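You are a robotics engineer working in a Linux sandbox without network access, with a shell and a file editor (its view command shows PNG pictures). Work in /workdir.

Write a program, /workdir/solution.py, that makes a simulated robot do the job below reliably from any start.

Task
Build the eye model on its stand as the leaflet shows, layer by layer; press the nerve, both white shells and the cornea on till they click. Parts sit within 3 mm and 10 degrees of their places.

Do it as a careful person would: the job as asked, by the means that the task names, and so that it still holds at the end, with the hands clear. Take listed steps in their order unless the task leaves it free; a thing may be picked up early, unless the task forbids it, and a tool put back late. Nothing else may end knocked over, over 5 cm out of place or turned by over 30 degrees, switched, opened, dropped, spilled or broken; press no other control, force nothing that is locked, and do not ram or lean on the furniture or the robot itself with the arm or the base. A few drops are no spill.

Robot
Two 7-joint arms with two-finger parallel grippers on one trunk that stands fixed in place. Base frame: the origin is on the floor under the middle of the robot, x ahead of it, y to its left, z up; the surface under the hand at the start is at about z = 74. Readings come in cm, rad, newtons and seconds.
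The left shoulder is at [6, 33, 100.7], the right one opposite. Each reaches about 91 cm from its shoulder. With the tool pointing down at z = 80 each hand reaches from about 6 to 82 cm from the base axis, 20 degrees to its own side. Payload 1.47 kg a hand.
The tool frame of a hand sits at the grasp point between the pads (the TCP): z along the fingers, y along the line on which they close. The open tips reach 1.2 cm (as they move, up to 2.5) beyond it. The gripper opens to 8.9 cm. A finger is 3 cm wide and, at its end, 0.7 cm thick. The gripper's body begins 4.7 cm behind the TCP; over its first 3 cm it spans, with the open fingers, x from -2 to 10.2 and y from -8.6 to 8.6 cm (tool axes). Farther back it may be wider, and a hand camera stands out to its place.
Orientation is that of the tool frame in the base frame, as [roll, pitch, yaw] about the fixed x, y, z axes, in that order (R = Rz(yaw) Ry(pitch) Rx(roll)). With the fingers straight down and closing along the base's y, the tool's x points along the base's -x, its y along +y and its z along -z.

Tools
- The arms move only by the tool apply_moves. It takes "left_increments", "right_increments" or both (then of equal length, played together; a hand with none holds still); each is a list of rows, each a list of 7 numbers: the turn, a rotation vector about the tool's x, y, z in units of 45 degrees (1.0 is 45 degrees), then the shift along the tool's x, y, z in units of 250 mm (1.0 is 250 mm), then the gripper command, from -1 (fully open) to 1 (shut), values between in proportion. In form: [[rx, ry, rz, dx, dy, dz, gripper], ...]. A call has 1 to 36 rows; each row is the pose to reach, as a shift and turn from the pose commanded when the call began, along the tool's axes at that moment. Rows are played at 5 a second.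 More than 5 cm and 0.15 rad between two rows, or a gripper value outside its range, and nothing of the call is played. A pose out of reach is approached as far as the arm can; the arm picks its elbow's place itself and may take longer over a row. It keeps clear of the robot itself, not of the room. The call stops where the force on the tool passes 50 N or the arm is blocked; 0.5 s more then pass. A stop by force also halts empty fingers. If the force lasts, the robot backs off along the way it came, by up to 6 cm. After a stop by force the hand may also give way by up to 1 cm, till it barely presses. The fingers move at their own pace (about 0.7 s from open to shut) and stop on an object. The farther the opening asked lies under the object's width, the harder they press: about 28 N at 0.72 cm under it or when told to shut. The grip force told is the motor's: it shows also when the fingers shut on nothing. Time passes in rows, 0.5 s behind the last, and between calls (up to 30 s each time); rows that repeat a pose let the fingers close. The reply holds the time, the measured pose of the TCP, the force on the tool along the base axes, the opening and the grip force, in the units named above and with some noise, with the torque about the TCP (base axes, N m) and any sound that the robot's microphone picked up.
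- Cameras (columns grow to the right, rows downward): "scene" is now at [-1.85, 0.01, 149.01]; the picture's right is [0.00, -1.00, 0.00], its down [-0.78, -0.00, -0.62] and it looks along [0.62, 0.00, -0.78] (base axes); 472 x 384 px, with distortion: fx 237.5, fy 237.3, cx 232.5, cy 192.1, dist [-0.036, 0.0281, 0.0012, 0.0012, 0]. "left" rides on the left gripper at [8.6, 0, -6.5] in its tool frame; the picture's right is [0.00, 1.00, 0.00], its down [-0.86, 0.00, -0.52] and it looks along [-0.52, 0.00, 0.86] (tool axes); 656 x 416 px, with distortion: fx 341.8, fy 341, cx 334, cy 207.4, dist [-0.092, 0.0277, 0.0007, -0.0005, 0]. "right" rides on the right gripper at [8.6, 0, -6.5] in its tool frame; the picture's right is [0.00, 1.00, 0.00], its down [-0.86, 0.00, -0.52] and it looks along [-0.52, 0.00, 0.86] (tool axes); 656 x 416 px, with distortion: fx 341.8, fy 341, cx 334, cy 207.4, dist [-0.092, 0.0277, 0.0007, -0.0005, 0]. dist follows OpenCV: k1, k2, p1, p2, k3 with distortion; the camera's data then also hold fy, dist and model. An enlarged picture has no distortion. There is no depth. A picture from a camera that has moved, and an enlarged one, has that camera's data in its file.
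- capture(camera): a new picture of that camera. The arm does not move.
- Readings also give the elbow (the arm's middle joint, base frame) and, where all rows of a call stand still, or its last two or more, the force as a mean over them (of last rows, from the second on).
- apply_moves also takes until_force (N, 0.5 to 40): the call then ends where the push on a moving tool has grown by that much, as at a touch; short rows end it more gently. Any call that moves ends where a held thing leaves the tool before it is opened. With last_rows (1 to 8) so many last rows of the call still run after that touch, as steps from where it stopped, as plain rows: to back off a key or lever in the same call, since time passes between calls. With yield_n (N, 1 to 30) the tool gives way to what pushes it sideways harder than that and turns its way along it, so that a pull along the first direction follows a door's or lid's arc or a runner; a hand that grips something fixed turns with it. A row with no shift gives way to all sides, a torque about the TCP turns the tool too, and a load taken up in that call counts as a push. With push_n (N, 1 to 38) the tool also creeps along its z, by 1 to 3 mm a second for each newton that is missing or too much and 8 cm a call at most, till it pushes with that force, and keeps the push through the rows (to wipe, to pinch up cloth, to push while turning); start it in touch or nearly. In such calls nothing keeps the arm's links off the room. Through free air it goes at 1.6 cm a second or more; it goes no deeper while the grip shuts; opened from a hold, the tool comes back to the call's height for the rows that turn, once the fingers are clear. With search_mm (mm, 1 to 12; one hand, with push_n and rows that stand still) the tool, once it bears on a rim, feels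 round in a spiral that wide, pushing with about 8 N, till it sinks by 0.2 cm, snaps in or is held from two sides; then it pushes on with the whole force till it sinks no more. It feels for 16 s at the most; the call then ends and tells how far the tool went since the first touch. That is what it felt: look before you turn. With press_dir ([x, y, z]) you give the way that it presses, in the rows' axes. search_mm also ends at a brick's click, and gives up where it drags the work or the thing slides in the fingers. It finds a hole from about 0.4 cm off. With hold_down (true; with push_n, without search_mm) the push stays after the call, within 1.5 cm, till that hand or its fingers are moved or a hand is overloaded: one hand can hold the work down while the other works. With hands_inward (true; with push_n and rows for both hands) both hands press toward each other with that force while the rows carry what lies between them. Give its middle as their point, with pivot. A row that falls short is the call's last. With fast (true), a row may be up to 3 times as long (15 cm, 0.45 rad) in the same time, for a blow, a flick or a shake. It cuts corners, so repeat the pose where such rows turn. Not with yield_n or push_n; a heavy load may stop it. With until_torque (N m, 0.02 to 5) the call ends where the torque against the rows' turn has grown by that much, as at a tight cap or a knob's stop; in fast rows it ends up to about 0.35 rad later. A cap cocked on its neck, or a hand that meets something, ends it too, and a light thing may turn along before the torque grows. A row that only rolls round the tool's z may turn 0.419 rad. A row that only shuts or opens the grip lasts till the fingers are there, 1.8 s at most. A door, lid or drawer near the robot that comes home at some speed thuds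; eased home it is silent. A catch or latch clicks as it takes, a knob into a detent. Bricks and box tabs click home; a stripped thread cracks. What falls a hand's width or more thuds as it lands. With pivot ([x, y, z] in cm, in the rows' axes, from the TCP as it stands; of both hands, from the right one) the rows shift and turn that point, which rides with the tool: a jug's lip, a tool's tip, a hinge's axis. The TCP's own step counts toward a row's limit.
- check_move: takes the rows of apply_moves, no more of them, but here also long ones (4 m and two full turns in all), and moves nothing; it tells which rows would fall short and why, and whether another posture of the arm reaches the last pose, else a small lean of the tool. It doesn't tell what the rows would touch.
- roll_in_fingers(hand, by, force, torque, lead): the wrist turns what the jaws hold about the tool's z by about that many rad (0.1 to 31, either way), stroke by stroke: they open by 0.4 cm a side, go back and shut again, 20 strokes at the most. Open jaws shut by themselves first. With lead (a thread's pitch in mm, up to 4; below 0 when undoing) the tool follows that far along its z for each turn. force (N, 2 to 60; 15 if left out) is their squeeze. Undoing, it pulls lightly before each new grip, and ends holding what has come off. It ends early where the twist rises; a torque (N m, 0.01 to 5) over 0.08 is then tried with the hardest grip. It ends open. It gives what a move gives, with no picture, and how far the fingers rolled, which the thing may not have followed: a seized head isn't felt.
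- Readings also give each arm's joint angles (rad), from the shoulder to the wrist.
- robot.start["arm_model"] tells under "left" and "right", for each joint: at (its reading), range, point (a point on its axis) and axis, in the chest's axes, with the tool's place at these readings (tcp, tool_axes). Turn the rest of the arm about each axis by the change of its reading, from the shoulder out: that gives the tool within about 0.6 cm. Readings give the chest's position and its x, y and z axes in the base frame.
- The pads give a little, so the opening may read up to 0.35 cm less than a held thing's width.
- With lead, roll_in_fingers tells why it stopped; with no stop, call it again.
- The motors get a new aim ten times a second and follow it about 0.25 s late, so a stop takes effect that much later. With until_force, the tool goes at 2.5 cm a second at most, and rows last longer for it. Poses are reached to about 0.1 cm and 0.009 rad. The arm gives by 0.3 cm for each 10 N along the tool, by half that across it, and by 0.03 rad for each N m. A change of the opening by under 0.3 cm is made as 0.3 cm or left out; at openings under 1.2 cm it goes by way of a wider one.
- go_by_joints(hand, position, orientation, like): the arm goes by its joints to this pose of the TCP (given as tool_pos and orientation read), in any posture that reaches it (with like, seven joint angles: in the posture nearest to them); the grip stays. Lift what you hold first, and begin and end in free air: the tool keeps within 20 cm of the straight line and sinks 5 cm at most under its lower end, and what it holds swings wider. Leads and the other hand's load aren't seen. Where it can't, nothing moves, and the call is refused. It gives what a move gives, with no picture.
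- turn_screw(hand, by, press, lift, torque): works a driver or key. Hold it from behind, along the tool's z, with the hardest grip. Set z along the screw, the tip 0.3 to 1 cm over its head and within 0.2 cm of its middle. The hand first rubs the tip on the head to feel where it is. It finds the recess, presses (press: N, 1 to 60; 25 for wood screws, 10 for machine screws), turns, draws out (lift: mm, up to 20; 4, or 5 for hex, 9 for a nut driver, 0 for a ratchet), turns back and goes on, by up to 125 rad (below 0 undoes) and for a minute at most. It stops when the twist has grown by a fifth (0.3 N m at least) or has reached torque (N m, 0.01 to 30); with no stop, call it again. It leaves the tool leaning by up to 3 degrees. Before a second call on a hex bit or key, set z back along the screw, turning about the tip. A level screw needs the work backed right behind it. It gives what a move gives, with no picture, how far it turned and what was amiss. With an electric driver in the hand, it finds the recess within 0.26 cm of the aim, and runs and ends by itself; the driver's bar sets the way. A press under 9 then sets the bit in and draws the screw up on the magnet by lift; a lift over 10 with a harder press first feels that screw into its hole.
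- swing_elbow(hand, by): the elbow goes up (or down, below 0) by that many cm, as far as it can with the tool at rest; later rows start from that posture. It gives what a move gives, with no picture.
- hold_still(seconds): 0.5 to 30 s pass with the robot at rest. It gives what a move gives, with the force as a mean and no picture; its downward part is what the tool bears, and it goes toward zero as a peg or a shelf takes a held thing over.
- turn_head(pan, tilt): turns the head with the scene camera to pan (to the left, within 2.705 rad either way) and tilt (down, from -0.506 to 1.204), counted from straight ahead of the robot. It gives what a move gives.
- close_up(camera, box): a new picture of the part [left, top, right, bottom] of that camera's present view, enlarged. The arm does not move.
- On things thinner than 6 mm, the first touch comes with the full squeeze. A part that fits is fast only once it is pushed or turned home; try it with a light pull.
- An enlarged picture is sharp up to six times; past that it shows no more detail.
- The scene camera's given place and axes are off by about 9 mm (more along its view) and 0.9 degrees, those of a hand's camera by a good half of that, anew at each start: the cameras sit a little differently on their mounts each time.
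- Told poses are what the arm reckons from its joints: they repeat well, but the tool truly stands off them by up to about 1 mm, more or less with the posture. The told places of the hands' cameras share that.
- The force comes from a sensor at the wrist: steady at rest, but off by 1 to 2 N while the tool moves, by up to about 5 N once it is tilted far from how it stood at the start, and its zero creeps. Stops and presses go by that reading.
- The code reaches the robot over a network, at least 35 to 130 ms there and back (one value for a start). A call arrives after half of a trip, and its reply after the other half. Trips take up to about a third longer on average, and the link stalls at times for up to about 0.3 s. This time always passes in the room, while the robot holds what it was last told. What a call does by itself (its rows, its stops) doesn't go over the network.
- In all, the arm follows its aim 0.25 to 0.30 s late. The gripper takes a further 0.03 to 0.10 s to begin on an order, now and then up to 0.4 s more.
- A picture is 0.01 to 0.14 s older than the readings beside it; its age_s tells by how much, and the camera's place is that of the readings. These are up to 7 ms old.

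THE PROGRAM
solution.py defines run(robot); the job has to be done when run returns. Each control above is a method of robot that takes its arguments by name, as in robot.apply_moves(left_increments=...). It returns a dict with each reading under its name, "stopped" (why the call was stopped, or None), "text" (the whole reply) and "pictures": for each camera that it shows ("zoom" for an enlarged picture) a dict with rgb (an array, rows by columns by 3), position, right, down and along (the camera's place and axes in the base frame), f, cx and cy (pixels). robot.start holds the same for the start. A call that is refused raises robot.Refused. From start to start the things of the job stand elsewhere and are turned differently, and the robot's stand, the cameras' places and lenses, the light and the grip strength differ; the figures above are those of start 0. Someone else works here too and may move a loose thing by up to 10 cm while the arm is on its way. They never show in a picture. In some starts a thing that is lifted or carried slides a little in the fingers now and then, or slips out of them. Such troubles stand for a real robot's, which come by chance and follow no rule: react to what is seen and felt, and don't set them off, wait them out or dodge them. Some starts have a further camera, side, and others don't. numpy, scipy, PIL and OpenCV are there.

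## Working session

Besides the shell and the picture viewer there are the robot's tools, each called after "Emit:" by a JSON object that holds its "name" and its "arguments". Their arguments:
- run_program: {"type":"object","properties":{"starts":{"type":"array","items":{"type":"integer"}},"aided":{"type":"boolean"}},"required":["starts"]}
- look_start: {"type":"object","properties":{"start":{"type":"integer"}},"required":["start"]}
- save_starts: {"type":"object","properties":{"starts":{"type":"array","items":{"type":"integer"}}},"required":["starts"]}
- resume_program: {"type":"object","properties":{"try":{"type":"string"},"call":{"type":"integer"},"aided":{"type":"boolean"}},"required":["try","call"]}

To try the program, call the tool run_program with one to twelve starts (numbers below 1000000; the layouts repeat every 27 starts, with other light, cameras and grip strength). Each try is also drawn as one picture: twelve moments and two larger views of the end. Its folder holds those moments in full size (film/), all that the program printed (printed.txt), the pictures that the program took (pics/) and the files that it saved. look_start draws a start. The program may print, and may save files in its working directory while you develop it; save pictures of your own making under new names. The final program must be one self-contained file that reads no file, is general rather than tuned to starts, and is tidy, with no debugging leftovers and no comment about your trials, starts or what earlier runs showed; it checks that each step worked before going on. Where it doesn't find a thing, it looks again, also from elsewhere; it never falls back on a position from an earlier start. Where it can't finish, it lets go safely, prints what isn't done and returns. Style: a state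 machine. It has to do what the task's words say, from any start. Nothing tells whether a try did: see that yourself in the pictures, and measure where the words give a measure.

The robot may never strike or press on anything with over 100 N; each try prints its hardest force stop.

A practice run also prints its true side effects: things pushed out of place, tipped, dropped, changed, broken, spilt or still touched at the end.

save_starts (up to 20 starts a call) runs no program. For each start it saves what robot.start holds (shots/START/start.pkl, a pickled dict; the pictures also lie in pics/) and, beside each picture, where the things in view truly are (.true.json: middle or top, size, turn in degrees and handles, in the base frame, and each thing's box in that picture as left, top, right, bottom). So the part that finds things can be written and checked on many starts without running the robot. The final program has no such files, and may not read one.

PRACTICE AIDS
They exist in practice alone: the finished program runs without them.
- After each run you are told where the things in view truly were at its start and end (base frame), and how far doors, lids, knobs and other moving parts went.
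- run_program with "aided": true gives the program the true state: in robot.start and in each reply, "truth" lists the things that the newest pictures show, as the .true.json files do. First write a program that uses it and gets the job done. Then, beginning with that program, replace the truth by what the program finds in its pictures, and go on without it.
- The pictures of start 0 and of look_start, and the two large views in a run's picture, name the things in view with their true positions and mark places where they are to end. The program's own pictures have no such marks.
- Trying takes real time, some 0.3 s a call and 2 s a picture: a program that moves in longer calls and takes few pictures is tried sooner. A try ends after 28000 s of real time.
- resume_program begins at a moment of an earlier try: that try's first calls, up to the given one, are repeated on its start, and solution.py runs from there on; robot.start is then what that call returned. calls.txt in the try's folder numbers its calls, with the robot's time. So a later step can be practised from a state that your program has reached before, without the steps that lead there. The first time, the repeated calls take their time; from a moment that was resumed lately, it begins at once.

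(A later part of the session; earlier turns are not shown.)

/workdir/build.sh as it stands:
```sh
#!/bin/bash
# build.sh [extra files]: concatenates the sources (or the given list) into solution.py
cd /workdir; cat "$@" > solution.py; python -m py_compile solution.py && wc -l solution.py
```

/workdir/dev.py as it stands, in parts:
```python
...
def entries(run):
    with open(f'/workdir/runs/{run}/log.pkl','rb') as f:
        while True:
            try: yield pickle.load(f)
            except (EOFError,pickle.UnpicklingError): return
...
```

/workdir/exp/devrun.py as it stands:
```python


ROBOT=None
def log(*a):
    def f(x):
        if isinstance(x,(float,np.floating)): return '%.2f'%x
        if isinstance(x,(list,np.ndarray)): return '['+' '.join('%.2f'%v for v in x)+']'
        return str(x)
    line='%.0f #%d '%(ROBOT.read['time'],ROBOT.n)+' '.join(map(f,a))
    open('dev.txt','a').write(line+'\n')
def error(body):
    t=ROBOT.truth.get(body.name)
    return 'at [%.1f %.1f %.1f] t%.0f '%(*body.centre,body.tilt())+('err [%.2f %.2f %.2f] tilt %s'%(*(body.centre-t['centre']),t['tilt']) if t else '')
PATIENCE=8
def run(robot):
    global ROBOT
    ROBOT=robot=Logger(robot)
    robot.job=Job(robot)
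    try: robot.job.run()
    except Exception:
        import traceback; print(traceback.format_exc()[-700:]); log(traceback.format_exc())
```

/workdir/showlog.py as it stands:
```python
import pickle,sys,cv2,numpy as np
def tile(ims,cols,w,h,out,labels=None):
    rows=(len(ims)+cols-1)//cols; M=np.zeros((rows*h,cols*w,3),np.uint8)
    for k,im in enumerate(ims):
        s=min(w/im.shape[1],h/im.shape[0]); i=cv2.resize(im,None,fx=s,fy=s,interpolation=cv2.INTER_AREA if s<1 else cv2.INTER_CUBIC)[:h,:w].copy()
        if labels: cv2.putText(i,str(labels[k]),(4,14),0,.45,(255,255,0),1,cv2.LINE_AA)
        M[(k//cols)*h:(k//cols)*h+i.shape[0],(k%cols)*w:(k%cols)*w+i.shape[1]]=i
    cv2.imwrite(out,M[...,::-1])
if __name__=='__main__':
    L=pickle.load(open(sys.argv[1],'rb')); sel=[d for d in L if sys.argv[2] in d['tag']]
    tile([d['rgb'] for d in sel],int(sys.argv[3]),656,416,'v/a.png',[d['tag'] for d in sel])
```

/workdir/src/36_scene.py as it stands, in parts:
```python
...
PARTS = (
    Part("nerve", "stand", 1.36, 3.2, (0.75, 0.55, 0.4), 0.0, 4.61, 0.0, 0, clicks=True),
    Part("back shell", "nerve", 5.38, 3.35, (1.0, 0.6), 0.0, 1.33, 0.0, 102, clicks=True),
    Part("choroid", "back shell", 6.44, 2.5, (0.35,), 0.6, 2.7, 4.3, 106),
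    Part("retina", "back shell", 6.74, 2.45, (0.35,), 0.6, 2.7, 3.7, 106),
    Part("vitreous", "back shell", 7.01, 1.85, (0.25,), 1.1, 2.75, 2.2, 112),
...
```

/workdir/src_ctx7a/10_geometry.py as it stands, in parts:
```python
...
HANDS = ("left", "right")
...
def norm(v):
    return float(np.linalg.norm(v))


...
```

```bash
cd /workdir && rm -rf src_ctx8a && cp -r src src_ctx8a && ./build.sh src/*.py exp/logger.py exp/devrun.py && df -h /workdir | tail -1 && du -sh runs && cat flow.sh final.py
```

```text
1939 solution.py
/dev/vda        252G  9.9G   72G  13% /
8.4G	runs
#!/bin/bash
for d in runs/$1_start*; do echo -n "${d#runs/}: "; grep -E ' > |DROPPED|SLIPPED' $d/dev.txt | awk '{if($3==">")printf "%s ",substr($4,1,3); else if($3=="DROPPED") printf "[%s] ",$4; else printf "!"}' | sed 's/cho ins pic car ali low ver acc/./g; s/cho ins pic car ali low pre ver acc/P/g; s/cho ins pic car rel/R/g; s/rec sur rev/S/g'; echo; done
from dev import *
import glob
for run in sorted(glob.glob('runs/%s_*'%sys.argv[1])):
    T={}; first={}; seq={}
    for e in entries(run[5:]):
        for t in e['reply'].get('truth') or []:
            n=NAMES.get(t['name'],t['name']); T[n]=t
            if 'state' in e and n in [p.name for p in PARTS] and e['state']['done']>[p.name for p in PARTS].index(n): first.setdefault(n,t)
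    s=np.array(T['stand']['centre'])
    print(run[-2:],*['%s %.2f(%+.2f %+.2f) t%s |'%(p.name[:3],norm(level(T[p.name]['centre']-s)),*(T[p.name]['centre']-s)[:2],T[p.name]['tilt']) for p in PARTS[2:8] if p.name in T], 'iris z %.2f ring z %.2f'%(T['iris']['centre'][2],T['ring']['centre'][2]))
print(T['iris'])
```

Emit:
{"name": "run_program", "arguments": {"starts": [135,136,137,138,139,140,141,142,143,144,145,146], "aided": true}}

```text
start 135: the program ran to its end; ended at 608 s after 567 calls; force stops 0; side effects: none; picture: runs/022_start135/film.png
truly, at the start (base frame, cm): model stand middle [50.6, -2.8, 75.2], turned -33.0 degrees; choroid cup middle [64.6, 14.9, 76.4], turned 61.0 degrees; retina cup middle [67.7, -14.4, 75.6], turned 78.0 degrees; vitreous body middle [50.7, -22.5, 76.2], turned -14.0 degrees; model lens middle [50.5, -17.2, 76.0], turned -90.0 degrees; ciliary ring middle [49.4, 21.5, 75.2], turned -62.0 degrees; iris disc middle [57.2, 13.9, 75.8], turned -98.0 degrees; optic nerve middle [59.1, 24.8, 75.6], turned -126.0 degrees; back sclera shell middle [66.4, 24.8, 76.5], turned -161.0 degrees; front sclera shell middle [66.0, -29.2, 75.8], turned 106.0 degrees; cornea middle [51.3, -29.7, 75.5], turned 165.0 degrees; right model board middle [56.7, -21.7, 74.8], turned -90.0 degrees; left model board middle [58.8, 18.2, 74.9], turned -98.0 degrees; orange t-shirt middle [55.2, 43.7, 76.8], its own corners (two of the hem, then the upper outer ends) [[48.9, 45.5, 74.2], [51.7, 36.8, 74.2], [54.8, 34.1, 74.1], [50.8, 51.9, 74.1]], the middle of its top edge [65.1, 41.6, 74.2], 20% lying open
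truly, at the end (base frame, cm): model stand middle [50.6, -2.8, 75.2], turned -33.0 degrees; choroid cup middle [50.7, -2.8, 81.8], turned 4.0 degrees; retina cup middle [50.7, -2.8, 82.1], turned 78.0 degrees; vitreous body middle [50.7, -2.9, 82.4], turned 14.0 degrees; model lens middle [50.7, -2.8, 84.0], turned -69.0 degrees; ciliary ring middle [50.7, -2.8, 84.2], turned 129.0 degrees; iris disc middle [50.7, -2.8, 84.7], turned -118.0 degrees; optic nerve middle [50.6, -2.8, 77.7], turned -160.0 degrees; back sclera shell middle [50.6, -2.8, 81.1], turned 179.0 degrees; front sclera shell middle [50.6, -2.8, 84.1], turned 116.0 degrees; cornea middle [50.6, -2.8, 85.8], turned -160.0 degrees; orange t-shirt middle [55.2, 43.7, 76.8], its own corners (two of the hem, then the upper outer ends) [[48.9, 45.5, 74.2], [51.7, 36.8, 74.2], [54.8, 34.1, 74.1], [50.8, 51.9, 74.1]], the middle of its top edge [65.1, 41.6, 74.2], 20% lying open; right model board middle [56.7, -21.7, 74.8], turned -90.0 degrees; left model board middle [58.8, 18.2, 74.9], turned -98.0 degrees
The eye model is built.

start 136: the program ran to its end; ended at 522 s after 489 calls; force stops 0; side effects: none; picture: runs/022_start136/film.png
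truly, at the start (base frame, cm): model stand middle [64.7, -2.7, 75.2], turned -2.0 degrees; choroid cup middle [69.6, 8.6, 76.2], turned -36.0 degrees; retina cup middle [69.2, -17.7, 76.2], turned -95.0 degrees; vitreous body middle [63.2, -17.1, 76.2], turned -95.0 degrees; model lens middle [57.5, -16.6, 76.0], turned -95.0 degrees; ciliary ring middle [54.0, 10.2, 75.3], turned -163.0 degrees; iris disc middle [62.0, 11.5, 75.8], turned -85.0 degrees; optic nerve middle [44.5, 19.5, 74.8], turned 20.0 degrees; back sclera shell middle [64.9, 22.1, 76.5], turned -70.0 degrees; front sclera shell middle [63.6, -26.8, 76.1], turned -175.0 degrees; cornea middle [54.9, -29.3, 75.5], turned 145.0 degrees; left model board middle [62.6, 16.1, 74.9], turned -85.0 degrees; right model board middle [63.3, -21.7, 74.8], turned -95.0 degrees; orange t-shirt middle [60.2, 43.7, 76.8], its own corners (two of the hem, then the upper outer ends) [[53.9, 45.5, 74.2], [56.7, 36.8, 74.2], [59.8, 34.1, 74.1], [55.8, 51.9, 74.1]], the middle of its top edge [70.1, 41.6, 74.2], 20% lying open
truly, at the end (base frame, cm): model stand middle [64.7, -2.7, 75.2], turned -2.0 degrees; choroid cup middle [64.7, -2.7, 81.8], turned -56.0 degrees; retina cup middle [64.7, -2.7, 82.1], turned -85.0 degrees; vitreous body middle [64.7, -2.7, 82.4], turned -88.0 degrees; model lens middle [64.6, -2.7, 84.0], turned -86.0 degrees; ciliary ring middle [64.6, -2.7, 84.2], turned -168.0 degrees; iris disc middle [64.6, -2.7, 84.7], turned -103.0 degrees; back sclera shell middle [64.7, -2.7, 81.1], turned -90.0 degrees; front sclera shell middle [64.7, -2.7, 84.1], turned -105.0 degrees; cornea middle [64.7, -2.7, 85.8], turned 170.0 degrees; orange t-shirt middle [60.2, 43.7, 76.8], its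 own corners (two of the hem, then the upper outer ends) [[53.9, 45.5, 74.2], [56.7, 36.8, 74.2], [59.8, 34.1, 74.1], [55.8, 51.9, 74.1]], the middle of its top edge [70.1, 41.6, 74.2], 20% lying open; right model board middle [63.3, -21.7, 74.8], turned -95.0 degrees
The eye model is built.

start 137: the program ran to its end; ended at 608 s after 552 calls; force stops 0; side effects: none; picture: runs/022_start137/film.png
truly, at the start (base frame, cm): model stand middle [48.7, 11.5, 75.2], turned 87.0 degrees; choroid cup middle [65.8, 23.6, 76.2], turned 81.0 degrees; retina cup middle [67.2, -1.2, 75.7], turned -164.0 degrees; vitreous body middle [56.2, -2.2, 76.2], turned -90.0 degrees; model lens middle [50.5, -2.2, 76.0], turned -90.0 degrees; ciliary ring middle [49.5, 33.4, 75.3], turned 125.0 degrees; iris disc middle [57.6, 25.8, 75.8], turned -81.0 degrees; optic nerve middle [55.6, 29.5, 75.6], turned 169.0 degrees; back sclera shell middle [59.8, 37.5, 76.5], turned 171.0 degrees; front sclera shell middle [60.2, -15.5, 76.1], turned 92.0 degrees; cornea middle [53.5, -8.4, 75.5], turned 40.0 degrees; left model board middle [57.9, 30.4, 74.9], turned -81.0 degrees; right model board middle [56.7, -6.7, 74.8], turned -90.0 degrees; orange t-shirt middle [55.2, 58.7, 76.8], its own corners (two of the hem, then the upper outer ends) [[48.9, 60.5, 74.2], [51.7, 51.8, 74.2], [54.8, 49.1, 74.1], [50.8, 66.9, 74.1]], the middle of its top edge [65.1, 56.6, 74.2], 20% lying open; eye model leaflet middle [83.4, 6.0, 87.3], turned -89.0 degrees
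truly, at the end (base frame, cm): model stand middle [48.7, 11.5, 75.2], turned 87.0 degrees; choroid cup middle [48.7, 11.5, 81.8], turned 72.0 degrees; retina cup middle [48.8, 11.5, 82.1], turned -18.0 degrees; vitreous body middle [48.8, 11.5, 82.4], turned -76.0 degrees; model lens middle [48.8, 11.5, 84.0], turned -79.0 degrees; ciliary ring middle [48.8, 11.5, 84.2], turned 115.0 degrees; iris disc middle [48.9, 11.5, 84.7], turned -90.0 degrees; optic nerve middle [48.7, 11.5, 77.7], turned -178.0 degrees; back sclera shell middle [48.7, 11.5, 81.1], turned 146.0 degrees; front sclera shell middle [48.7, 11.5, 84.1], turned -178.0 degrees; cornea middle [48.7, 11.5, 85.8], turned 160.0 degrees; orange t-shirt middle [55.2, 58.7, 76.8], its own corners (two of the hem, then the upper outer ends) [[48.9, 60.5, 74.2], [51.7, 51.8, 74.2], [54.8, 49.1, 74.1], [50.8, 66.9, 74.1]], the middle of its top edge [65.1, 56.6, 74.2], 20% lying open; left model board middle [57.9, 30.4, 74.9], turned -81.0 degrees
The eye model is built.

start 138: the program ran to its end; ended at 489 s after 467 calls; force stops 0; side effects: none; picture: runs/022_start138/film.png
truly, at the start (base frame, cm): model stand middle [60.4, -2.2, 75.2], turned 73.0 degrees; choroid cup middle [75.3, 16.2, 76.2], turned 103.0 degrees; retina cup middle [63.3, -28.8, 76.2], turned 29.0 degrees; vitreous body middle [67.3, -17.1, 76.2], turned -90.0 degrees; model lens middle [61.6, -17.1, 76.0], turned -90.0 degrees; ciliary ring middle [68.0, 21.5, 75.3], turned 67.0 degrees; iris disc middle [66.3, 13.2, 75.8], turned -93.0 degrees; optic nerve middle [59.2, 16.5, 75.6], turned 25.0 degrees; back sclera shell middle [76.6, 25.3, 76.5], turned 72.0 degrees; front sclera shell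 middle [72.0, -28.9, 76.1], turned -170.0 degrees; cornea middle [65.2, -22.1, 75.5], turned -101.0 degrees; right model board middle [67.8, -21.6, 74.8], turned -90.0 degrees; left model board middle [67.5, 17.6, 74.9], turned -93.0 degrees
truly, at the end (base frame, cm): model stand middle [60.4, -2.2, 75.2], turned 73.0 degrees; choroid cup middle [60.4, -2.2, 81.8], turned 84.0 degrees; vitreous body middle [60.4, -2.2, 82.4], turned -81.0 degrees; model lens middle [60.5, -2.1, 84.0], turned -79.0 degrees; ciliary ring middle [60.5, -2.0, 84.2], turned 47.0 degrees; iris disc middle [60.4, -2.0, 84.7], turned -114.0 degrees; optic nerve middle [60.4, -2.2, 77.7], turned -144.0 degrees; back sclera shell middle [60.4, -2.2, 81.1], turned 51.0 degrees; front sclera shell middle [60.4, -2.2, 84.1], turned -145.0 degrees; cornea middle [60.4, -2.2, 85.8], turned -91.0 degrees; orange t-shirt middle [65.2, 43.7, 76.8], its own corners (two of the hem, then the upper outer ends) [[58.9, 45.5, 74.2], [61.7, 36.8, 74.2], [64.8, 34.1, 74.1], [60.8, 52.0, 74.1]], the middle of its top edge [75.1, 41.6, 74.2], 20% lying open
The eye model is built.

start 139: the program ran to its end; ended at 732 s after 646 calls; force stops 0; side effects: none; picture: runs/022_start139/film.png
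truly, at the start (base frame, cm): model stand middle [55.1, -8.5, 75.2], turned -91.0 degrees; choroid cup middle [55.8, 4.4, 76.2], turned 19.0 degrees; retina cup middle [67.2, -21.8, 76.2], turned -90.0 degrees; vitreous body middle [60.5, -19.3, 76.3], turned 62.0 degrees; model lens middle [55.5, -21.9, 76.0], turned -90.0 degrees; ciliary ring middle [63.7, 17.9, 75.3], turned 66.0 degrees; iris disc middle [62.9, 6.3, 75.8], turned -97.0 degrees; optic nerve middle [58.6, 11.2, 75.6], turned 47.0 degrees; back sclera shell middle [69.7, 2.8, 76.5], turned -51.0 degrees; front sclera shell middle [69.1, -35.1, 75.9], turned -148.0 degrees; cornea middle [54.7, -32.2, 75.7], turned -166.0 degrees; right model board middle [61.7, -26.4, 74.8], turned -90.0 degrees; left model board middle [64.4, 10.6, 74.9], turned -97.0 degrees
truly, at the end (base frame, cm): model stand middle [55.1, -8.5, 75.2], turned -91.0 degrees; choroid cup middle [55.1, -8.4, 81.8], turned 14.0 degrees; retina cup middle [55.1, -8.5, 82.1], turned -77.0 degrees; vitreous body middle [55.2, -8.5, 82.4], turned 56.0 degrees; model lens middle [55.2, -8.4, 84.0], turned -78.0 degrees; ciliary ring middle [55.2, -8.5, 84.2], turned 36.0 degrees; iris disc middle [55.2, -8.5, 84.7], turned -110.0 degrees; back sclera shell middle [55.1, -8.5, 81.1], turned -66.0 degrees; front sclera shell middle [55.1, -8.5, 84.1], turned -93.0 degrees; cornea middle [55.1, -8.5, 85.8], turned -146.0 degrees; orange t-shirt middle [60.2, 38.7, 76.8], its own corners (two of the hem, then the upper outer ends) [[53.9, 40.5, 74.2], [56.8, 31.8, 74.2], [59.8, 29.1, 74.1], [55.8, 46.9, 74.1]], the middle of its top edge [70.2, 36.6, 74.2], 20% lying open; right model board middle [61.7, -26.3, 74.8], turned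 -90.0 degrees
The eye model is built.

start 140: the program ran to its end; ended at 724 s after 618 calls; force stops 0; side effects: none; picture: runs/022_start140/film.png
truly, at the start (base frame, cm): model stand middle [47.9, 7.0, 75.2], turned 177.0 degrees; choroid cup middle [66.3, 16.9, 75.8], turned -11.0 degrees; retina cup middle [65.1, -11.0, 76.2], turned 46.0 degrees; vitreous body middle [54.6, -2.8, 76.2], turned 15.0 degrees; model lens middle [49.8, -6.3, 76.0], turned -89.0 degrees; ciliary ring middle [53.5, 27.9, 75.3], turned 144.0 degrees; iris disc middle [55.7, 21.8, 75.8], turned -90.0 degrees; optic nerve middle [61.6, 21.7, 75.6], turned -110.0 degrees; back sclera shell middle [65.6, 30.2, 76.5], turned -142.0 degrees; front sclera shell middle [48.9, -13.7, 76.3], turned 78.0 degrees; cornea middle [48.3, -2.7, 75.5], turned -164.0 degrees; left model board middle [56.7, 26.3, 74.9], turned -90.0 degrees; right model board middle [56.1, -10.6, 74.8], turned -89.0 degrees; orange t-shirt middle [55.2, 53.7, 76.8], its own corners (two of the hem, then the upper outer ends) [[48.9, 55.5, 74.2], [51.8, 46.8, 74.2], [54.8, 44.1, 74.1], [50.8, 61.9, 74.1]], the middle of its top edge [65.2, 51.6, 74.2], 20% lying open
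truly, at the end (base frame, cm): model stand middle [47.9, 7.0, 75.2], turned 177.0 degrees; choroid cup middle [47.9, 7.0, 81.8], turned -19.0 degrees; retina cup middle [47.9, 7.0, 82.1], turned 75.0 degrees; vitreous body middle [47.9, 7.0, 82.4], turned 14.0 degrees; model lens middle [48.0, 7.0, 84.0], turned -58.0 degrees; ciliary ring middle [48.0, 6.9, 84.2], turned 48.0 degrees; iris disc middle [47.9, 7.0, 84.7], turned 154.0 degrees; optic nerve middle [47.9, 7.0, 77.7], turned -24.0 degrees; back sclera shell middle [47.9, 7.0, 81.1], turned -178.0 degrees; front sclera shell middle [47.9, 7.0, 84.1], turned 93.0 degrees; cornea middle [47.9, 7.0, 85.8], turned -134.0 degrees; orange t-shirt middle [55.2, 53.7, 76.8], its own corners (two of the hem, then the upper outer ends) [[48.9, 55.5, 74.2], [51.8, 46.8, 74.2], [54.8, 44.1, 74.1], [50.8, 61.9, 74.1]], the middle of its top edge [65.2, 51.6, 74.2], 20% lying open; left model board middle [56.7, 26.3, 74.9], turned -90.0 degrees
The eye model is built.

start 141: the program ran to its end; ended at 691 s after 603 calls; force stops 0; side effects: none; picture: runs/022_start141/film.png
truly, at the start (base frame, cm): model stand middle [61.1, -9.2, 75.2], turned -17.0 degrees; choroid cup middle [71.0, 6.9, 76.2], turned -98.0 degrees; retina cup middle [68.1, -24.7, 76.2], turned -102.0 degrees; vitreous body middle [62.2, -23.5, 76.2], turned -102.0 degrees; model lens middle [56.6, -22.3, 76.0], turned -102.0 degrees; ciliary ring middle [54.0, 16.9, 75.1], turned 153.0 degrees; iris disc middle [61.9, 8.6, 75.8], turned -98.0 degrees; optic nerve middle [65.5, 0.5, 74.8], turned 89.0 degrees; back sclera shell middle [51.5, 9.3, 75.8], turned 67.0 degrees; front sclera shell middle [64.2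, -33.2, 76.1], turned -147.0 degrees; cornea middle [53.8, -27.8, 75.5], turned -96.0 degrees; right model board middle [61.8, -28.0, 74.8], turned -102.0 degrees; left model board middle [63.5, 12.9, 74.9], turned -98.0 degrees
truly, at the end (base frame, cm): model stand middle [61.1, -9.2, 75.2], turned -17.0 degrees; choroid cup middle [61.1, -9.2, 81.8], turned -103.0 degrees; retina cup middle [61.1, -9.2, 82.1], turned -93.0 degrees; vitreous body middle [61.1, -9.2, 82.4], turned -94.0 degrees; model lens middle [61.0, -9.2, 84.0], turned -92.0 degrees; ciliary ring middle [61.1, -9.2, 84.2], turned -17.0 degrees; iris disc middle [61.1, -9.2, 84.7], turned 82.0 degrees; optic nerve middle [61.1, -9.2, 77.7], turned -120.0 degrees; back sclera shell middle [61.1, -9.2, 81.1], turned 128.0 degrees; front sclera shell middle [61.1, -9.2, 84.1], turned -121.0 degrees; cornea middle [61.1, -9.2, 85.8], turned -71.0 degrees; orange t-shirt middle [60.2, 38.7, 76.8], its own corners (two of the hem, then the upper outer ends) [[53.9, 40.5, 74.2], [56.8, 31.8, 74.2], [59.8, 29.1, 74.1], [55.8, 46.9, 74.1]], the middle of its top edge [70.2, 36.6, 74.2], 20% lying open; right model board middle [61.8, -28.0, 74.8], turned -102.0 degrees
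The eye model is built.

start 142: the program ran to its end; ended at 832 s after 685 calls; force stops 0; side effects: none; picture: runs/022_start142/film.png
truly, at the start (base frame, cm): model stand middle [66.7, -6.9, 75.2], turned -108.0 degrees; choroid cup middle [71.7, 6.8, 76.2], turned -90.0 degrees; retina cup middle [75.2, -21.8, 76.2], turned 134.0 degrees; vitreous body middle [67.0, -26.2, 76.2], turned 11.0 degrees; model lens middle [60.5, -22.2, 76.0], turned -90.0 degrees; ciliary ring middle [56.7, 16.0, 75.1], turned -114.0 degrees; iris disc middle [65.7, 6.8, 75.8], turned -90.0 degrees; optic nerve middle [64.5, 18.5, 75.6], turned -59.0 degrees; back sclera shell middle [77.6, 18.9, 75.8], turned -98.0 degrees; front sclera shell middle [76.4, -33.4, 75.9], turned 84.0 degrees; cornea middle [57.3, -33.9, 75.5], turned -64.0 degrees; left model board middle [66.7, 11.3, 74.9], turned -90.0 degrees; orange t-shirt middle [65.2, 38.7, 76.8], its own corners (two of the hem, then the upper outer ends) [[58.9, 40.5, 74.2], [61.8, 31.8, 74.2], [64.8, 29.1, 74.1], [60.8, 47.0, 74.1]], the middle of its top edge [75.2, 36.6, 74.2], 20% lying open; right model board middle [66.7, -26.7, 74.8], turned -90.0 degrees
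truly, at the end (base frame, cm): model stand middle [66.7, -6.9, 75.2], turned -108.0 degrees; choroid cup middle [66.7, -6.9, 81.8], turned -115.0 degrees; retina cup middle [66.7, -6.9, 82.1], turned 128.0 degrees; vitreous body middle [66.7, -6.9, 82.4], turned 34.0 degrees; model lens middle [66.8, -7.0, 84.0], turned -79.0 degrees; ciliary ring middle [66.8, -6.9, 84.2], turned -6.0 degrees; iris disc middle [66.8, -6.9, 84.7], turned -108.0 degrees; optic nerve middle [66.7, -6.9, 77.7], turned -149.0 degrees; back sclera shell middle [66.7, -6.9, 81.1], turned -71.0 degrees; front sclera shell middle [66.7, -6.9, 84.1], turned 65.0 degrees; cornea middle [66.7, -6.9, 85.8], turned -39.0 degrees; orange t-shirt middle [65.2, 38.7, 76.8], its own corners (two of the hem, then the upper outer ends) [[58.9, 40.5, 74.2], [61.8, 31.8, 74.2], [64.8, 29.1, 74.1], [60.8, 47.0, 74.1]], the middle of its top edge [75.2, 36.6, 74.2], 20% lying open; right model board middle [66.7, -26.7, 74.8], turned -90.0 degrees
The eye model is built.

start 143: the program ran to its end; ended at 525 s after 498 calls; force stops 0; side effects: none; picture: runs/022_start143/film.png
truly, at the start (base frame, cm): model stand middle [58.2, -7.4, 75.2], turned -30.0 degrees; choroid cup middle [66.1, 10.2, 76.2], turned -82.0 degrees; retina cup middle [66.6, -24.9, 76.2], turned -93.0 degrees; vitreous body middle [60.7, -24.6, 76.2], turned -93.0 degrees; model lens middle [55.0, -24.3, 76.0], turned -93.0 degrees; ciliary ring middle [52.1, 17.5, 75.3], turned 6.0 degrees; iris disc middle [60.2, 9.4, 75.8], turned -82.0 degrees; optic nerve middle [59.5, 13.6, 75.6], turned 2.0 degrees; back sclera shell middle [68.3, 18.6, 76.5], turned -55.0 degrees; front sclera shell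 middle [69.7, -34.9, 76.1], turned -155.0 degrees; cornea middle [57.3, -35.2, 75.5], turned 12.0 degrees; right model board middle [60.9, -29.1, 74.8], turned -93.0 degrees; left model board middle [60.6, 14.0, 74.9], turned -82.0 degrees; orange t-shirt middle [60.2, 38.7, 76.8], its own corners (two of the hem, then the upper outer ends) [[53.9, 40.5, 74.2], [56.8, 31.8, 74.2], [59.8, 29.1, 74.1], [55.8, 46.9, 74.1]], the middle of its top edge [70.2, 36.6, 74.2], 20% lying open
truly, at the end (base frame, cm): model stand middle [58.2, -7.4, 75.2], turned -30.0 degrees; choroid cup middle [58.2, -7.5, 81.8], turned -102.0 degrees; retina cup middle [58.2, -7.4, 82.1], turned -83.0 degrees; vitreous body middle [58.2, -7.4, 82.4], turned -84.0 degrees; model lens middle [58.2, -7.5, 84.0], turned -83.0 degrees; ciliary ring middle [58.2, -7.5, 84.2], turned 1.0 degrees; iris disc middle [58.2, -7.5, 84.7], turned 162.0 degrees; optic nerve middle [58.2, -7.4, 77.7], turned -169.0 degrees; back sclera shell middle [58.2, -7.4, 81.1], turned -75.0 degrees; front sclera shell middle [58.2, -7.4, 84.1], turned -130.0 degrees; cornea middle [58.2, -7.4, 85.8], turned 37.0 degrees; orange t-shirt middle [60.2, 38.7, 76.8], its own corners (two of the hem, then the upper outer ends) [[53.9, 40.5, 74.2], [56.8, 31.8, 74.2], [59.8, 29.1, 74.1], [55.8, 46.9, 74.1]], the middle of its top edge [70.2, 36.6, 74.2], 20% lying open; right model board middle [60.9, -29.1, 74.8], turned -93.0 degrees
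The eye model is built.

start 144: the program ran to its end; ended at 708 s after 559 calls; force stops 0; side effects: none; picture: runs/022_start144/film.png
truly, at the start (base frame, cm): model stand middle [63.0, 6.8, 75.2], turned -110.0 degrees; choroid cup middle [70.5, 19.4, 76.2], turned -30.0 degrees; retina cup middle [72.2, -9.4, 75.7], turned -64.0 degrees; vitreous body middle [60.9, -9.4, 76.3], turned -116.0 degrees; model lens middle [55.5, -6.8, 76.0], turned -94.0 degrees; ciliary ring middle [55.8, 31.1, 75.3], turned -180.0 degrees; iris disc middle [62.0, 21.9, 75.8], turned -90.0 degrees; optic nerve middle [61.4, 27.2, 75.6], turned -86.0 degrees; back sclera shell middle [70.2, 34.8, 76.5], turned 37.0 degrees; front sclera shell middle [65.6, -16.3, 76.1], turned -94.0 degrees; cornea middle [53.1, -18.6, 75.5], turned 146.0 degrees; left model board middle [63.0, 26.4, 74.9], turned -90.0 degrees
truly, at the end (base frame, cm): model stand middle [63.0, 6.8, 75.2], turned -110.0 degrees; choroid cup middle [63.0, 6.8, 81.8], turned -39.0 degrees; retina cup middle [62.9, 6.8, 82.1], turned -64.0 degrees; vitreous body middle [62.9, 6.8, 82.4], turned -25.0 degrees; model lens middle [62.9, 6.8, 84.0], turned -88.0 degrees; ciliary ring middle [62.9, 6.8, 84.2], turned 35.0 degrees; iris disc middle [62.9, 6.9, 84.7], turned -99.0 degrees; optic nerve middle [63.0, 6.8, 77.7], turned -167.0 degrees; back sclera shell middle [63.0, 6.8, 81.1], turned 12.0 degrees; front sclera shell middle [63.0, 6.8, 84.1], turned -74.0 degrees; cornea middle [63.0, 6.8, 85.8], turned 166.0 degrees; orange t-shirt middle [60.2, 53.7, 76.8], its own corners (two of the hem, then the upper outer ends) [[53.9, 55.5, 74.2], [56.7, 46.8, 74.2], [59.8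, 44.1, 74.1], [55.8, 61.9, 74.1]], the middle of its top edge [70.1, 51.6, 74.2], 20% lying open; left model board middle [63.0, 26.4, 74.9], turned -90.0 degrees
The eye model is built.

start 145: the program ran to its end; ended at 574 s after 510 calls; force stops 0; side effects: none; picture: runs/022_start145/film.png
truly, at the start (base frame, cm): model stand middle [51.8, 8.1, 75.2], turned -110.0 degrees; choroid cup middle [64.9, 19.5, 76.2], turned -174.0 degrees; retina cup middle [48.0, -20.3, 76.2], turned -105.0 degrees; vitreous body middle [66.1, -9.0, 76.2], turned -8.0 degrees; model lens middle [51.5, -7.8, 76.0], turned -100.0 degrees; ciliary ring middle [48.7, 34.6, 75.3], turned -167.0 degrees; iris disc middle [55.0, 22.9, 75.8], turned -88.0 degrees; optic nerve middle [54.6, 28.0, 75.6], turned -72.0 degrees; back sclera shell middle [66.7, 30.0, 75.8], turned 68.0 degrees; front sclera shell middle [56.5, -16.3, 76.1], turned 22.0 degrees; cornea middle [49.1, -11.7, 75.5], turned 3.0 degrees; right model board middle [56.8, -13.3, 74.8], turned -100.0 degrees; left model board middle [55.8, 27.5, 74.9], turned -88.0 degrees; orange t-shirt middle [55.2, 53.7, 76.8], its own corners (two of the hem, then the upper outer ends) [[48.9, 55.5, 74.2], [51.7, 46.8, 74.2], [54.8, 44.1, 74.1], [50.8, 61.9, 74.1]], the middle of its top edge [65.1, 51.6, 74.2], 20% lying open
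truly, at the end (base frame, cm): model stand middle [51.8, 8.1, 75.2], turned -110.0 degrees; choroid cup middle [51.9, 8.1, 81.8], turned 175.0 degrees; retina cup middle [51.9, 8.0, 82.1], turned -76.0 degrees; vitreous body middle [51.9, 8.1, 82.4], turned 19.0 degrees; model lens middle [51.9, 8.0, 84.0], turned -85.0 degrees; ciliary ring middle [51.9, 8.1, 84.2], turned 108.0 degrees; iris disc middle [51.9, 8.0, 84.7], turned -97.0 degrees; optic nerve middle [51.8, 8.1, 77.7], turned -69.0 degrees; back sclera shell middle [51.8, 8.1, 81.1], turned 82.0 degrees; front sclera shell middle [51.8, 8.1, 84.1], turned 82.0 degrees; cornea middle [51.8, 8.1, 85.8], turned 18.0 degrees; orange t-shirt middle [55.2, 53.7, 76.8], its own corners (two of the hem, then the upper outer ends) [[48.9, 55.5, 74.2], [51.7, 46.8, 74.2], [54.8, 44.1, 74.1], [50.8, 61.9, 74.1]], the middle of its top edge [65.1, 51.6, 74.2], 20% lying open; left model board middle [55.8, 27.5, 74.9], turned -88.0 degrees; right model board middle [56.8, -13.3, 74.8], turned -100.0 degrees
The eye model is built.

start 146: the program ran to its end; ended at 533 s after 494 calls; force stops 0; side effects: none; picture: runs/022_start146/film.png
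truly, at the start (base frame, cm): model stand middle [56.2, 2.2, 75.2], turned -89.0 degrees; choroid cup middle [62.8, 13.0, 76.2], turned 26.0 degrees; retina cup middle [56.7, -18.9, 76.2], turned -87.0 degrees; vitreous body middle [55.3, -11.7, 76.2], turned -87.0 degrees; model lens middle [49.6, -12.0, 76.0], turned -87.0 degrees; ciliary ring middle [49.2, 27.0, 75.3], turned -176.0 degrees; iris disc middle [55.7, 17.2, 75.8], turned -95.0 degrees; optic nerve middle [63.4, 26.4, 75.6], turned 140.0 degrees; back sclera shell middle [56.6, 25.2, 76.5], turned 44.0 degrees; front sclera shell middle [65.3, -23.1, 75.9], turned -19.0 degrees; cornea middle [46.3, -22.8, 75.2], turned -126.0 degrees; left model board middle [57.1, 21.6, 74.9], turned -95.0 degrees; orange t-shirt middle [55.2, 48.7, 76.8], its own corners (two of the hem, then the upper outer ends) [[48.9, 50.5, 74.2], [51.7, 41.8, 74.2], [54.8, 39.1, 74.1], [50.8, 56.9, 74.1]], the middle of its top edge [65.1, 46.6, 74.2], 20% lying open; right model board middle [56.1, -16.1, 74.8], turned -87.0 degrees; eye model leaflet middle [83.1, 2.5, 87.3], turned -97.0 degrees
truly, at the end (base frame, cm): model stand middle [56.2, 2.2, 75.2], turned -89.0 degrees; choroid cup middle [56.2, 2.2, 81.8], turned 22.0 degrees; vitreous body middle [56.2, 2.2, 82.4], turned -86.0 degrees; model lens middle [56.1, 2.2, 84.0], turned -83.0 degrees; ciliary ring middle [56.1, 2.3, 84.2], turned 178.0 degrees; iris disc middle [56.2, 2.3, 84.7], turned -115.0 degrees; optic nerve middle [56.2, 2.2, 77.7], turned -159.0 degrees; back sclera shell middle [56.2, 2.2, 81.1], turned 24.0 degrees; front sclera shell middle [56.2, 2.2, 84.1], turned 7.0 degrees; cornea middle [56.2, 2.2, 85.8], turned -127.0 degrees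; orange t-shirt middle [55.2, 48.7, 76.8], its own corners (two of the hem, then the upper outer ends) [[48.9, 50.5, 74.2], [51.7, 41.8, 74.2], [54.8, 39.1, 74.1], [50.8, 56.9, 74.1]], the middle of its top edge [65.1, 46.6, 74.2], 20% lying open; left model board middle [57.1, 21.6, 74.9], turned -95.0 degrees; right model board middle [56.1, -16.2, 74.8], turned -87.0 degrees
The eye model is built.
```

```bash
cd /workdir && ./flow.sh 022 && python final.py 022 2>&1 | cut -c1-330; cat dev.py | head -50; ls runs/022_start135; head -5 runs/022_start135/calls.txt
```

```text
022_start135: beg sur rev R P P cho ins pic ins pic car ali low ver acc . cho ins pic ins sur rev ver acc . . . cho ins pic car ali low ver pre ver acc P P cho 
022_start136: beg sur rev P P . . . . . cho ins pic car ali low ver pre ver acc P . cho 
022_start137: beg sur rev R P P . R . cho ins pic car ali low ver pre ver acc cho ins pic car ali low ver pre ver acc . . P P cho 
022_start138: beg sur rev . P . . . . . . P P cho 
022_start139: beg sur rev P P . . . . . . P cho ins reg sur rev cho ins reg sur rev cho ins reg sur rev cho ins reg sur rev cho ins reg sur rev cho ins reg sur rev P cho 
022_start140: beg sur rev R P P cho ins pic car rec !sur rev cho ins pic rec !sur rev cho ins pic car ali low ver pre ver acc . . . . cho ins pic ins pic car rel . P P cho 
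022_start141: beg sur rev R R R R P P . . . . . cho ins pic ins pic car rel . P P cho 
022_start142: beg sur rev R P P . . . . . . cho ins pic ins sur rev ver acc cho ins sur rev ver acc cho ins sur rev ver acc cho ins pic car rec !sur rev ver acc P P cho 
022_start143: beg sur rev R . P . . . . . cho ins pic ins pic car ali low ver acc P P cho 
022_start144: beg sur rev R P cho ins sur rev cho ins sur rev P cho ins pic ins pic car ali low ver acc . . . . . P P cho 
022_start145: beg sur rev cho ins pic ins sur rev P P . . . . . . P P cho 
022_start146: beg sur rev R . P . . . . . . P P cho 
35 cho 0.10(+0.10 +0.00) t0 | ret 0.10(+0.10 +0.00) t0 | vit 0.14(+0.10 -0.10) t0 | len 0.10(+0.10 +0.00) t0 | rin 0.10(+0.10 +0.00) t0 | iri 0.10(+0.10 +0.00) t0 | iris z 84.70 ring z 84.20
36 cho 0.00(+0.00 +0.00) t0 | ret 0.00(+0.00 +0.00) t0 | vit 0.00(+0.00 +0.00) t0 | len 0.10(-0.10 +0.00) t0 | rin 0.10(-0.10 +0.00) t0 | iri 0.10(-0.10 +0.00) t0 | iris z 84.70 ring z 84.20
37 cho 0.00(+0.00 +0.00) t0 | ret 0.10(+0.10 +0.00) t0 | vit 0.10(+0.10 +0.00) t0 | len 0.10(+0.10 +0.00) t0 | rin 0.10(+0.10 +0.00) t0 | iri 0.20(+0.20 +0.00) t0 | iris z 84.70 ring z 84.20
38 cho 0.00(+0.00 +0.00) t0 | ret 0.00(+0.00 +0.00) t0 | vit 0.00(+0.00 +0.00) t0 | len 0.14(+0.10 +0.10) t0 | rin 0.22(+0.10 +0.20) t0 | iri 0.20(+0.00 +0.20) t0 | iris z 84.70 ring z 84.20
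39 cho 0.10(+0.00 +0.10) t0 | ret 0.00(+0.00 +0.00) t0 | vit 0.10(+0.10 +0.00) t0 | len 0.14(+0.10 +0.10) t0 | rin 0.10(+0.10 +0.00) t0 | iri 0.10(+0.10 +0.00) t0 | iris z 84.70 ring z 84.20
40 cho 0.00(+0.00 +0.00) t0 | ret 0.00(+0.00 +0.00) t0 | vit 0.00(+0.00 +0.00) t0 | len 0.10(+0.10 +0.00) t0 | rin 0.14(+0.10 -0.10) t0 | iri 0.00(+0.00 +0.00) t0 | iris z 84.70 ring z 84.20
41 cho 0.00(+0.00 +0.00) t0 | ret 0.00(+0.00 +0.00) t0 | vit 0.00(+0.00 +0.00) t0 | len 0.10(-0.10 +0.00) t0 | rin 0.00(+0.00 +0.00) t0 | iri 0.00(+0.00 +0.00) t0 | iris z 84.70 ring z 84.20
42 cho 0.00(+0.00 +0.00) t0 | ret 0.00(+0.00 +0.00) t0 | vit 0.00(+0.00 +0.00) t0 | len 0.14(+0.10 -0.10) t0 | rin 0.10(+0.10 +0.00) t0 | iri 0.10(+0.10 +0.00) t0 | iris z 84.70 ring z 84.20
43 cho 0.10(+0.00 -0.10) t0 | ret 0.00(+0.00 +0.00) t0 | vit 0.00(+0.00 +0.00) t0 | len 0.10(+0.00 -0.10) t0 | rin 0.10(+0.00 -0.10) t0 | iri 0.10(+0.00 -0.10) t0 | iris z 84.70 ring z 84.20
44 cho 0.00(+0.00 +0.00) t0 | ret 0.10(-0.10 +0.00) t0 | vit 0.10(-0.10 +0.00) t0 | len 0.10(-0.10 +0.00) t0 | rin 0.10(-0.10 +0.00) t0 | iri 0.14(-0.10 +0.10) t0 | iris z 84.70 ring z 84.20
45 cho 0.10(+0.10 +0.00) t0 | ret 0.14(+0.10 -0.10) t0 | vit 0.10(+0.10 +0.00) t0 | len 0.14(+0.10 -0.10) t0 | rin 0.10(+0.10 +0.00) t0 | iri 0.14(+0.10 -0.10) t0 | iris z 84.70 ring z 84.20
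46 cho 0.00(+0.00 +0.00) t0 | ret 0.00(+0.00 +0.00) t0 | vit 0.00(+0.00 +0.00) t0 | len 0.10(-0.10 +0.00) t0 | rin 0.14(-0.10 +0.10) t0 | iri 0.10(+0.00 +0.10) t0 | iris z 84.70 ring z 84.20
{'name': 'iris disc', 'centre': [56.2, 2.3, 84.7], 'size': [2.8, 2.7, 0.4], 'yaw': -115.0, 'tilt': 0, 'foot_top_z': [84.5, 84.9]}
import glob,pickle,sys,time
for _f in sorted(glob.glob('/workdir/src/*.py')): exec(compile(open(_f).read(),_f,'exec'))
from showlog import tile
log=lambda *a:None; error=lambda b:""
np.set_printoptions(suppress=True,linewidth=200,precision=2)
NAMES={'model stand':'stand','choroid cup':'choroid','retina cup':'retina','vitreous body':'vitreous','model lens':'lens','ciliary ring':'ring','iris disc':'iris','optic nerve':'nerve','back sclera shell':'back shell','front sclera shell':'front shell','cornea':'cornea'}
def entries(run):
    with open(f'/workdir/runs/{run}/log.pkl','rb') as f:
        while True:
            try: yield pickle.load(f)
            except (EOFError,pickle.UnpicklingError): return
def load(run):
    cams={h:Camera() for h in HANDS}; views=[]; T={}
    for e in entries(run):
        r=e['reply']
        for t in r.get('truth') or []: T.setdefault(NAMES.get(t['name'],t['name']),t)
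        if e['call'] in('capture','close_up'):
            h=e['kw']['camera']; d=r['pictures'][h if e['call']=='capture' else 'zoom']
            v=View(d,cams[h],e['read'][h+'_opening']); v.rgb=d['rgb']; v.tag=e['tag']; v.side=h; v.n=e['n']; v.wide=e['call']=='capture'; v.truth={NAMES.get(t['name'],t['name']):t for t in r.get('truth') or []}; views.append(v)
    return views,cams,T
def draw(v,bodies,k=1,cols=((0,255,0),(255,0,255),(0,255,255),(255,255,0))):
    im=cv2.resize(v.rgb,None,fx=k,fy=k,interpolation=cv2.INTER_CUBIC)
    for i,b in enumerate(bodies):
        P=b.edges(v.eye,.15)[0] if hasattr(b,'edges') else b
        for u in (v.project(P)+.5)*k-.5: cv2.circle(im,(int(u[0]*16),int(u[1]*16)),18,cols[i%len(cols)],-1,cv2.LINE_AA,4)
    return im
RUNS5=[f'005_start{s}' for s in (27,28,29,30,31,32,34,36,37,38,39,40)]
def load5(run):
    views,cams,T=load(run); M=pickle.load(open('/workdir/mounts5.pkl','rb'))
    for h in HANDS: cams[h].mount=Pose(*M[run,h])
    return views,cams,T
def loadba(run):
    views,cams,T=load(run); M=pickle.load(open('/workdir/ba3.pkl','rb'))
    for h in HANDS: cams[h].mount=Pose(*M[run,h][:2])
    for v in views:
        off=M[run,v.side][2]; k=0 if v.tag[:7]=='survey0' else 1 if v.tag[:7]=='survey1' else 2; v.tool=v.tool.shifted(off[:3]+off[3+3*k:6+3*k])
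    return views,cams,T
def facing(v,b,half,size=400,dots=True):
    P,ax=facing_grid(v,b.centre,half,2*half/size); im=np.clip(v.sample(P)-14,0,255).astype(np.uint8).copy()
    if dots:
        E=b.edges(v.eye,.15)[0]; t=unit(v.eye-b.centre); F=(E-b.centre)@ax.T*(norm(v.eye-b.centre)/((v.eye-E)@t))[:,None]/(2*half/size)+len(P)//2
        for u in F: cv2.circle(im,(int(u[1]*16),int(u[0]*16)),20,(0,255,0),-1,cv2.LINE_AA,4)
    return im
def whiten(views,cams):
    for h in HANDS:
        vs=[v for v in views if v.side==h and v.wide and 'survey' in v.tag]; P=map_points(74)
        cams[h].white=table_colour(vs,74.0)
    return [v for v in views if v.wide and 'survey' in v.tag]
class Halt(BaseException): pass
class Replay:
calls.txt
dev.txt
film
film.png
log.pkl
pics
printed.txt
solution.py
1 2.1 s go_by_joints
2 4.2 s go_by_joints
3 4.4 s check_move
4 6.6 s apply_moves
5 6.6 s capture
```

```bash
cd /workdir && cat > clicks.py <<'E'
from dev import *
import glob
for run in sorted(glob.glob('runs/%s_*'%sys.argv[1])):
    out=[]; fmax=0
    for e in entries(run[5:]):
        h=e['reply'].get('heard')
        if h and 'state' in e: out.append('%s:%s'%(PARTS[min(e['state']['done'],9)].name[:4],h))
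        for s in HANDS:
            if s+'_ft_force' in e['reply']: fmax=max(fmax,norm(e['reply'][s+'_ft_force']))
    print(run[-3:],'fmax %.0f'%fmax,*out)
E
python clicks.py 022
```

```text
135 fmax 24 nerv:snap back:snap fron:snap corn:snap
136 fmax 28 nerv:snap back:snap fron:snap corn:snap
137 fmax 29 nerv:snap back:snap fron:snap corn:snap
138 fmax 33 nerv:snap back:snap fron:snap corn:snap
139 fmax 30 nerv:snap back:snap fron:snap corn:snap
140 fmax 30 nerv:snap back:snap fron:snap corn:snap
141 fmax 23 nerv:snap back:snap fron:snap corn:snap
142 fmax 31 nerv:snap back:snap fron:snap corn:snap
143 fmax 32 nerv:snap back:snap fron:snap corn:snap
144 fmax 30 nerv:snap back:snap fron:snap corn:snap
145 fmax 34 nerv:snap back:snap fron:snap corn:snap
146 fmax 34 nerv:snap back:snap fron:snap corn:snap
```

```bash
cd /workdir && grep -n "" runs/022_start139/dev.txt | awk -F: '$1>0' | grep -v -E ' bear| pull' | sed -n '/chosen cornea/,$p' | cut -c1-190 | head -70
```

```text
273:471 #424 chosen cornea 51.30
274:471 #424 > inspect left
275:471 #424 STUCK Stuck() None
276:471 #424 > regroup left
277:475 #428 > survey left
278:488 #444 model [69.82 13.49 80.28] 0.13
279:488 #444 model [55.13 -8.40 79.75] 0.75
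280:488 #444 found cornea 0.63 at [87.3 2.8 75.9] t26 err [32.62 34.99 0.17] tilt 9
281:488 #444 boards [61.72 -26.24 74.78 0.32] [64.46 10.74 74.78 -6.69]
282:488 #444 > review left
283:488 #444 > choose left
284:488 #444 chosen cornea 109.65
285:488 #444 > inspect left
286:488 #444 STUCK Stuck() None
287:488 #444 > regroup left
288:498 #448 > survey left
289:514 #464 model [67.68 14.16 81.75] 0.13
290:514 #464 model [83.01 -27.95 80.03] 0.25
291:514 #464 model [55.12 -8.44 79.78] 0.70
292:514 #464 found cornea 0.53 at [87.8 0.7 76.3] t55 err [33.08 32.86 0.57] tilt 9
293:514 #464 boards [61.67 -26.25 74.78 0.27] [64.67 10.73 74.78 -6.82]
294:514 #464 > review left
295:514 #464 > choose left
296:514 #464 chosen cornea 170.00
297:514 #464 > inspect right
298:514 #464 STUCK Stuck() None
299:514 #464 > regroup right
300:528 #468 > survey right
301:550 #496 model [55.11 -8.41 79.83] 0.76
302:550 #496 found cornea 0.49 at [87.0 5.3 76.0] t34 err [32.30 37.46 0.26] tilt 9
303:550 #496 boards [61.73 -26.28 74.78 0.49] [64.68 10.72 74.78 -6.96]
304:550 #496 > review right
305:550 #496 > choose right
306:550 #496 chosen cornea 106.44
307:550 #496 > inspect left
308:550 #496 STUCK Stuck() None
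309:550 #496 > regroup left
310:563 #500 > survey left
311:585 #528 model [55.11 -8.40 79.81] 0.76
312:585 #528 found cornea 0.50 at [83.3 4.0 79.1] t49 err [28.58 36.21 3.37] tilt 9
313:585 #528 boards [61.74 -26.24 74.78 0.44] [64.65 10.77 74.78 -6.95]
314:585 #528 > review left
315:585 #528 > choose left
316:585 #528 chosen cornea 65.89
317:585 #528 > inspect right
318:585 #528 STUCK Stuck() None
319:585 #528 > regroup right
320:599 #532 > survey right
321:624 #560 model [84.98 -25.80 79.71] 0.33
322:624 #560 model [55.13 -8.46 79.76] 0.71
323:624 #560 found cornea 0.57 at [86.9 3.0 76.4] t25 err [32.18 35.20 0.69] tilt 9
324:624 #560 boards [61.71 -26.32 74.78 0.38] [64.67 10.75 74.78 -7.06]
325:624 #560 > review right
326:624 #560 > choose right
327:624 #560 chosen cornea 132.64
328:624 #560 > inspect left
329:624 #560 STUCK Stuck() None
330:624 #560 > regroup left
331:638 #564 > survey left
332:661 #592 model [55.12 -8.45 79.80] 0.78
333:661 #592 found cornea 0.49 at [54.5 -32.2 76.0] t20 err [-0.25 -0.02 0.33] tilt 9
334:661 #592 boards [61.73 -26.33 74.78 0.40] [64.56 10.72 74.78 -7.15]
335:661 #592 > review left
336:661 #592 > choose left
337:661 #592 chosen cornea 58.10
338:661 #592 > inspect right
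339:678 #598 inspect cornea [-0.12 -0.09 0.99] 0.86 0.85 at [54.6 -32.3 75.8] t9 err [-0.09 -0.06 0.06] tilt 9
340:678 #598 > pick right
341:682 #601 grasp 2.29 [0.00 -0.00 2.14] [0.00 -0.00 -1.00] [0.12 0.09 -0.99] 37.36 4.30 [0.03 0.22 -0.04 2.30 0.21 0.52 -2.65]
342:682 #602 still [-0.10 -0.06 -0.10] 0.89
```

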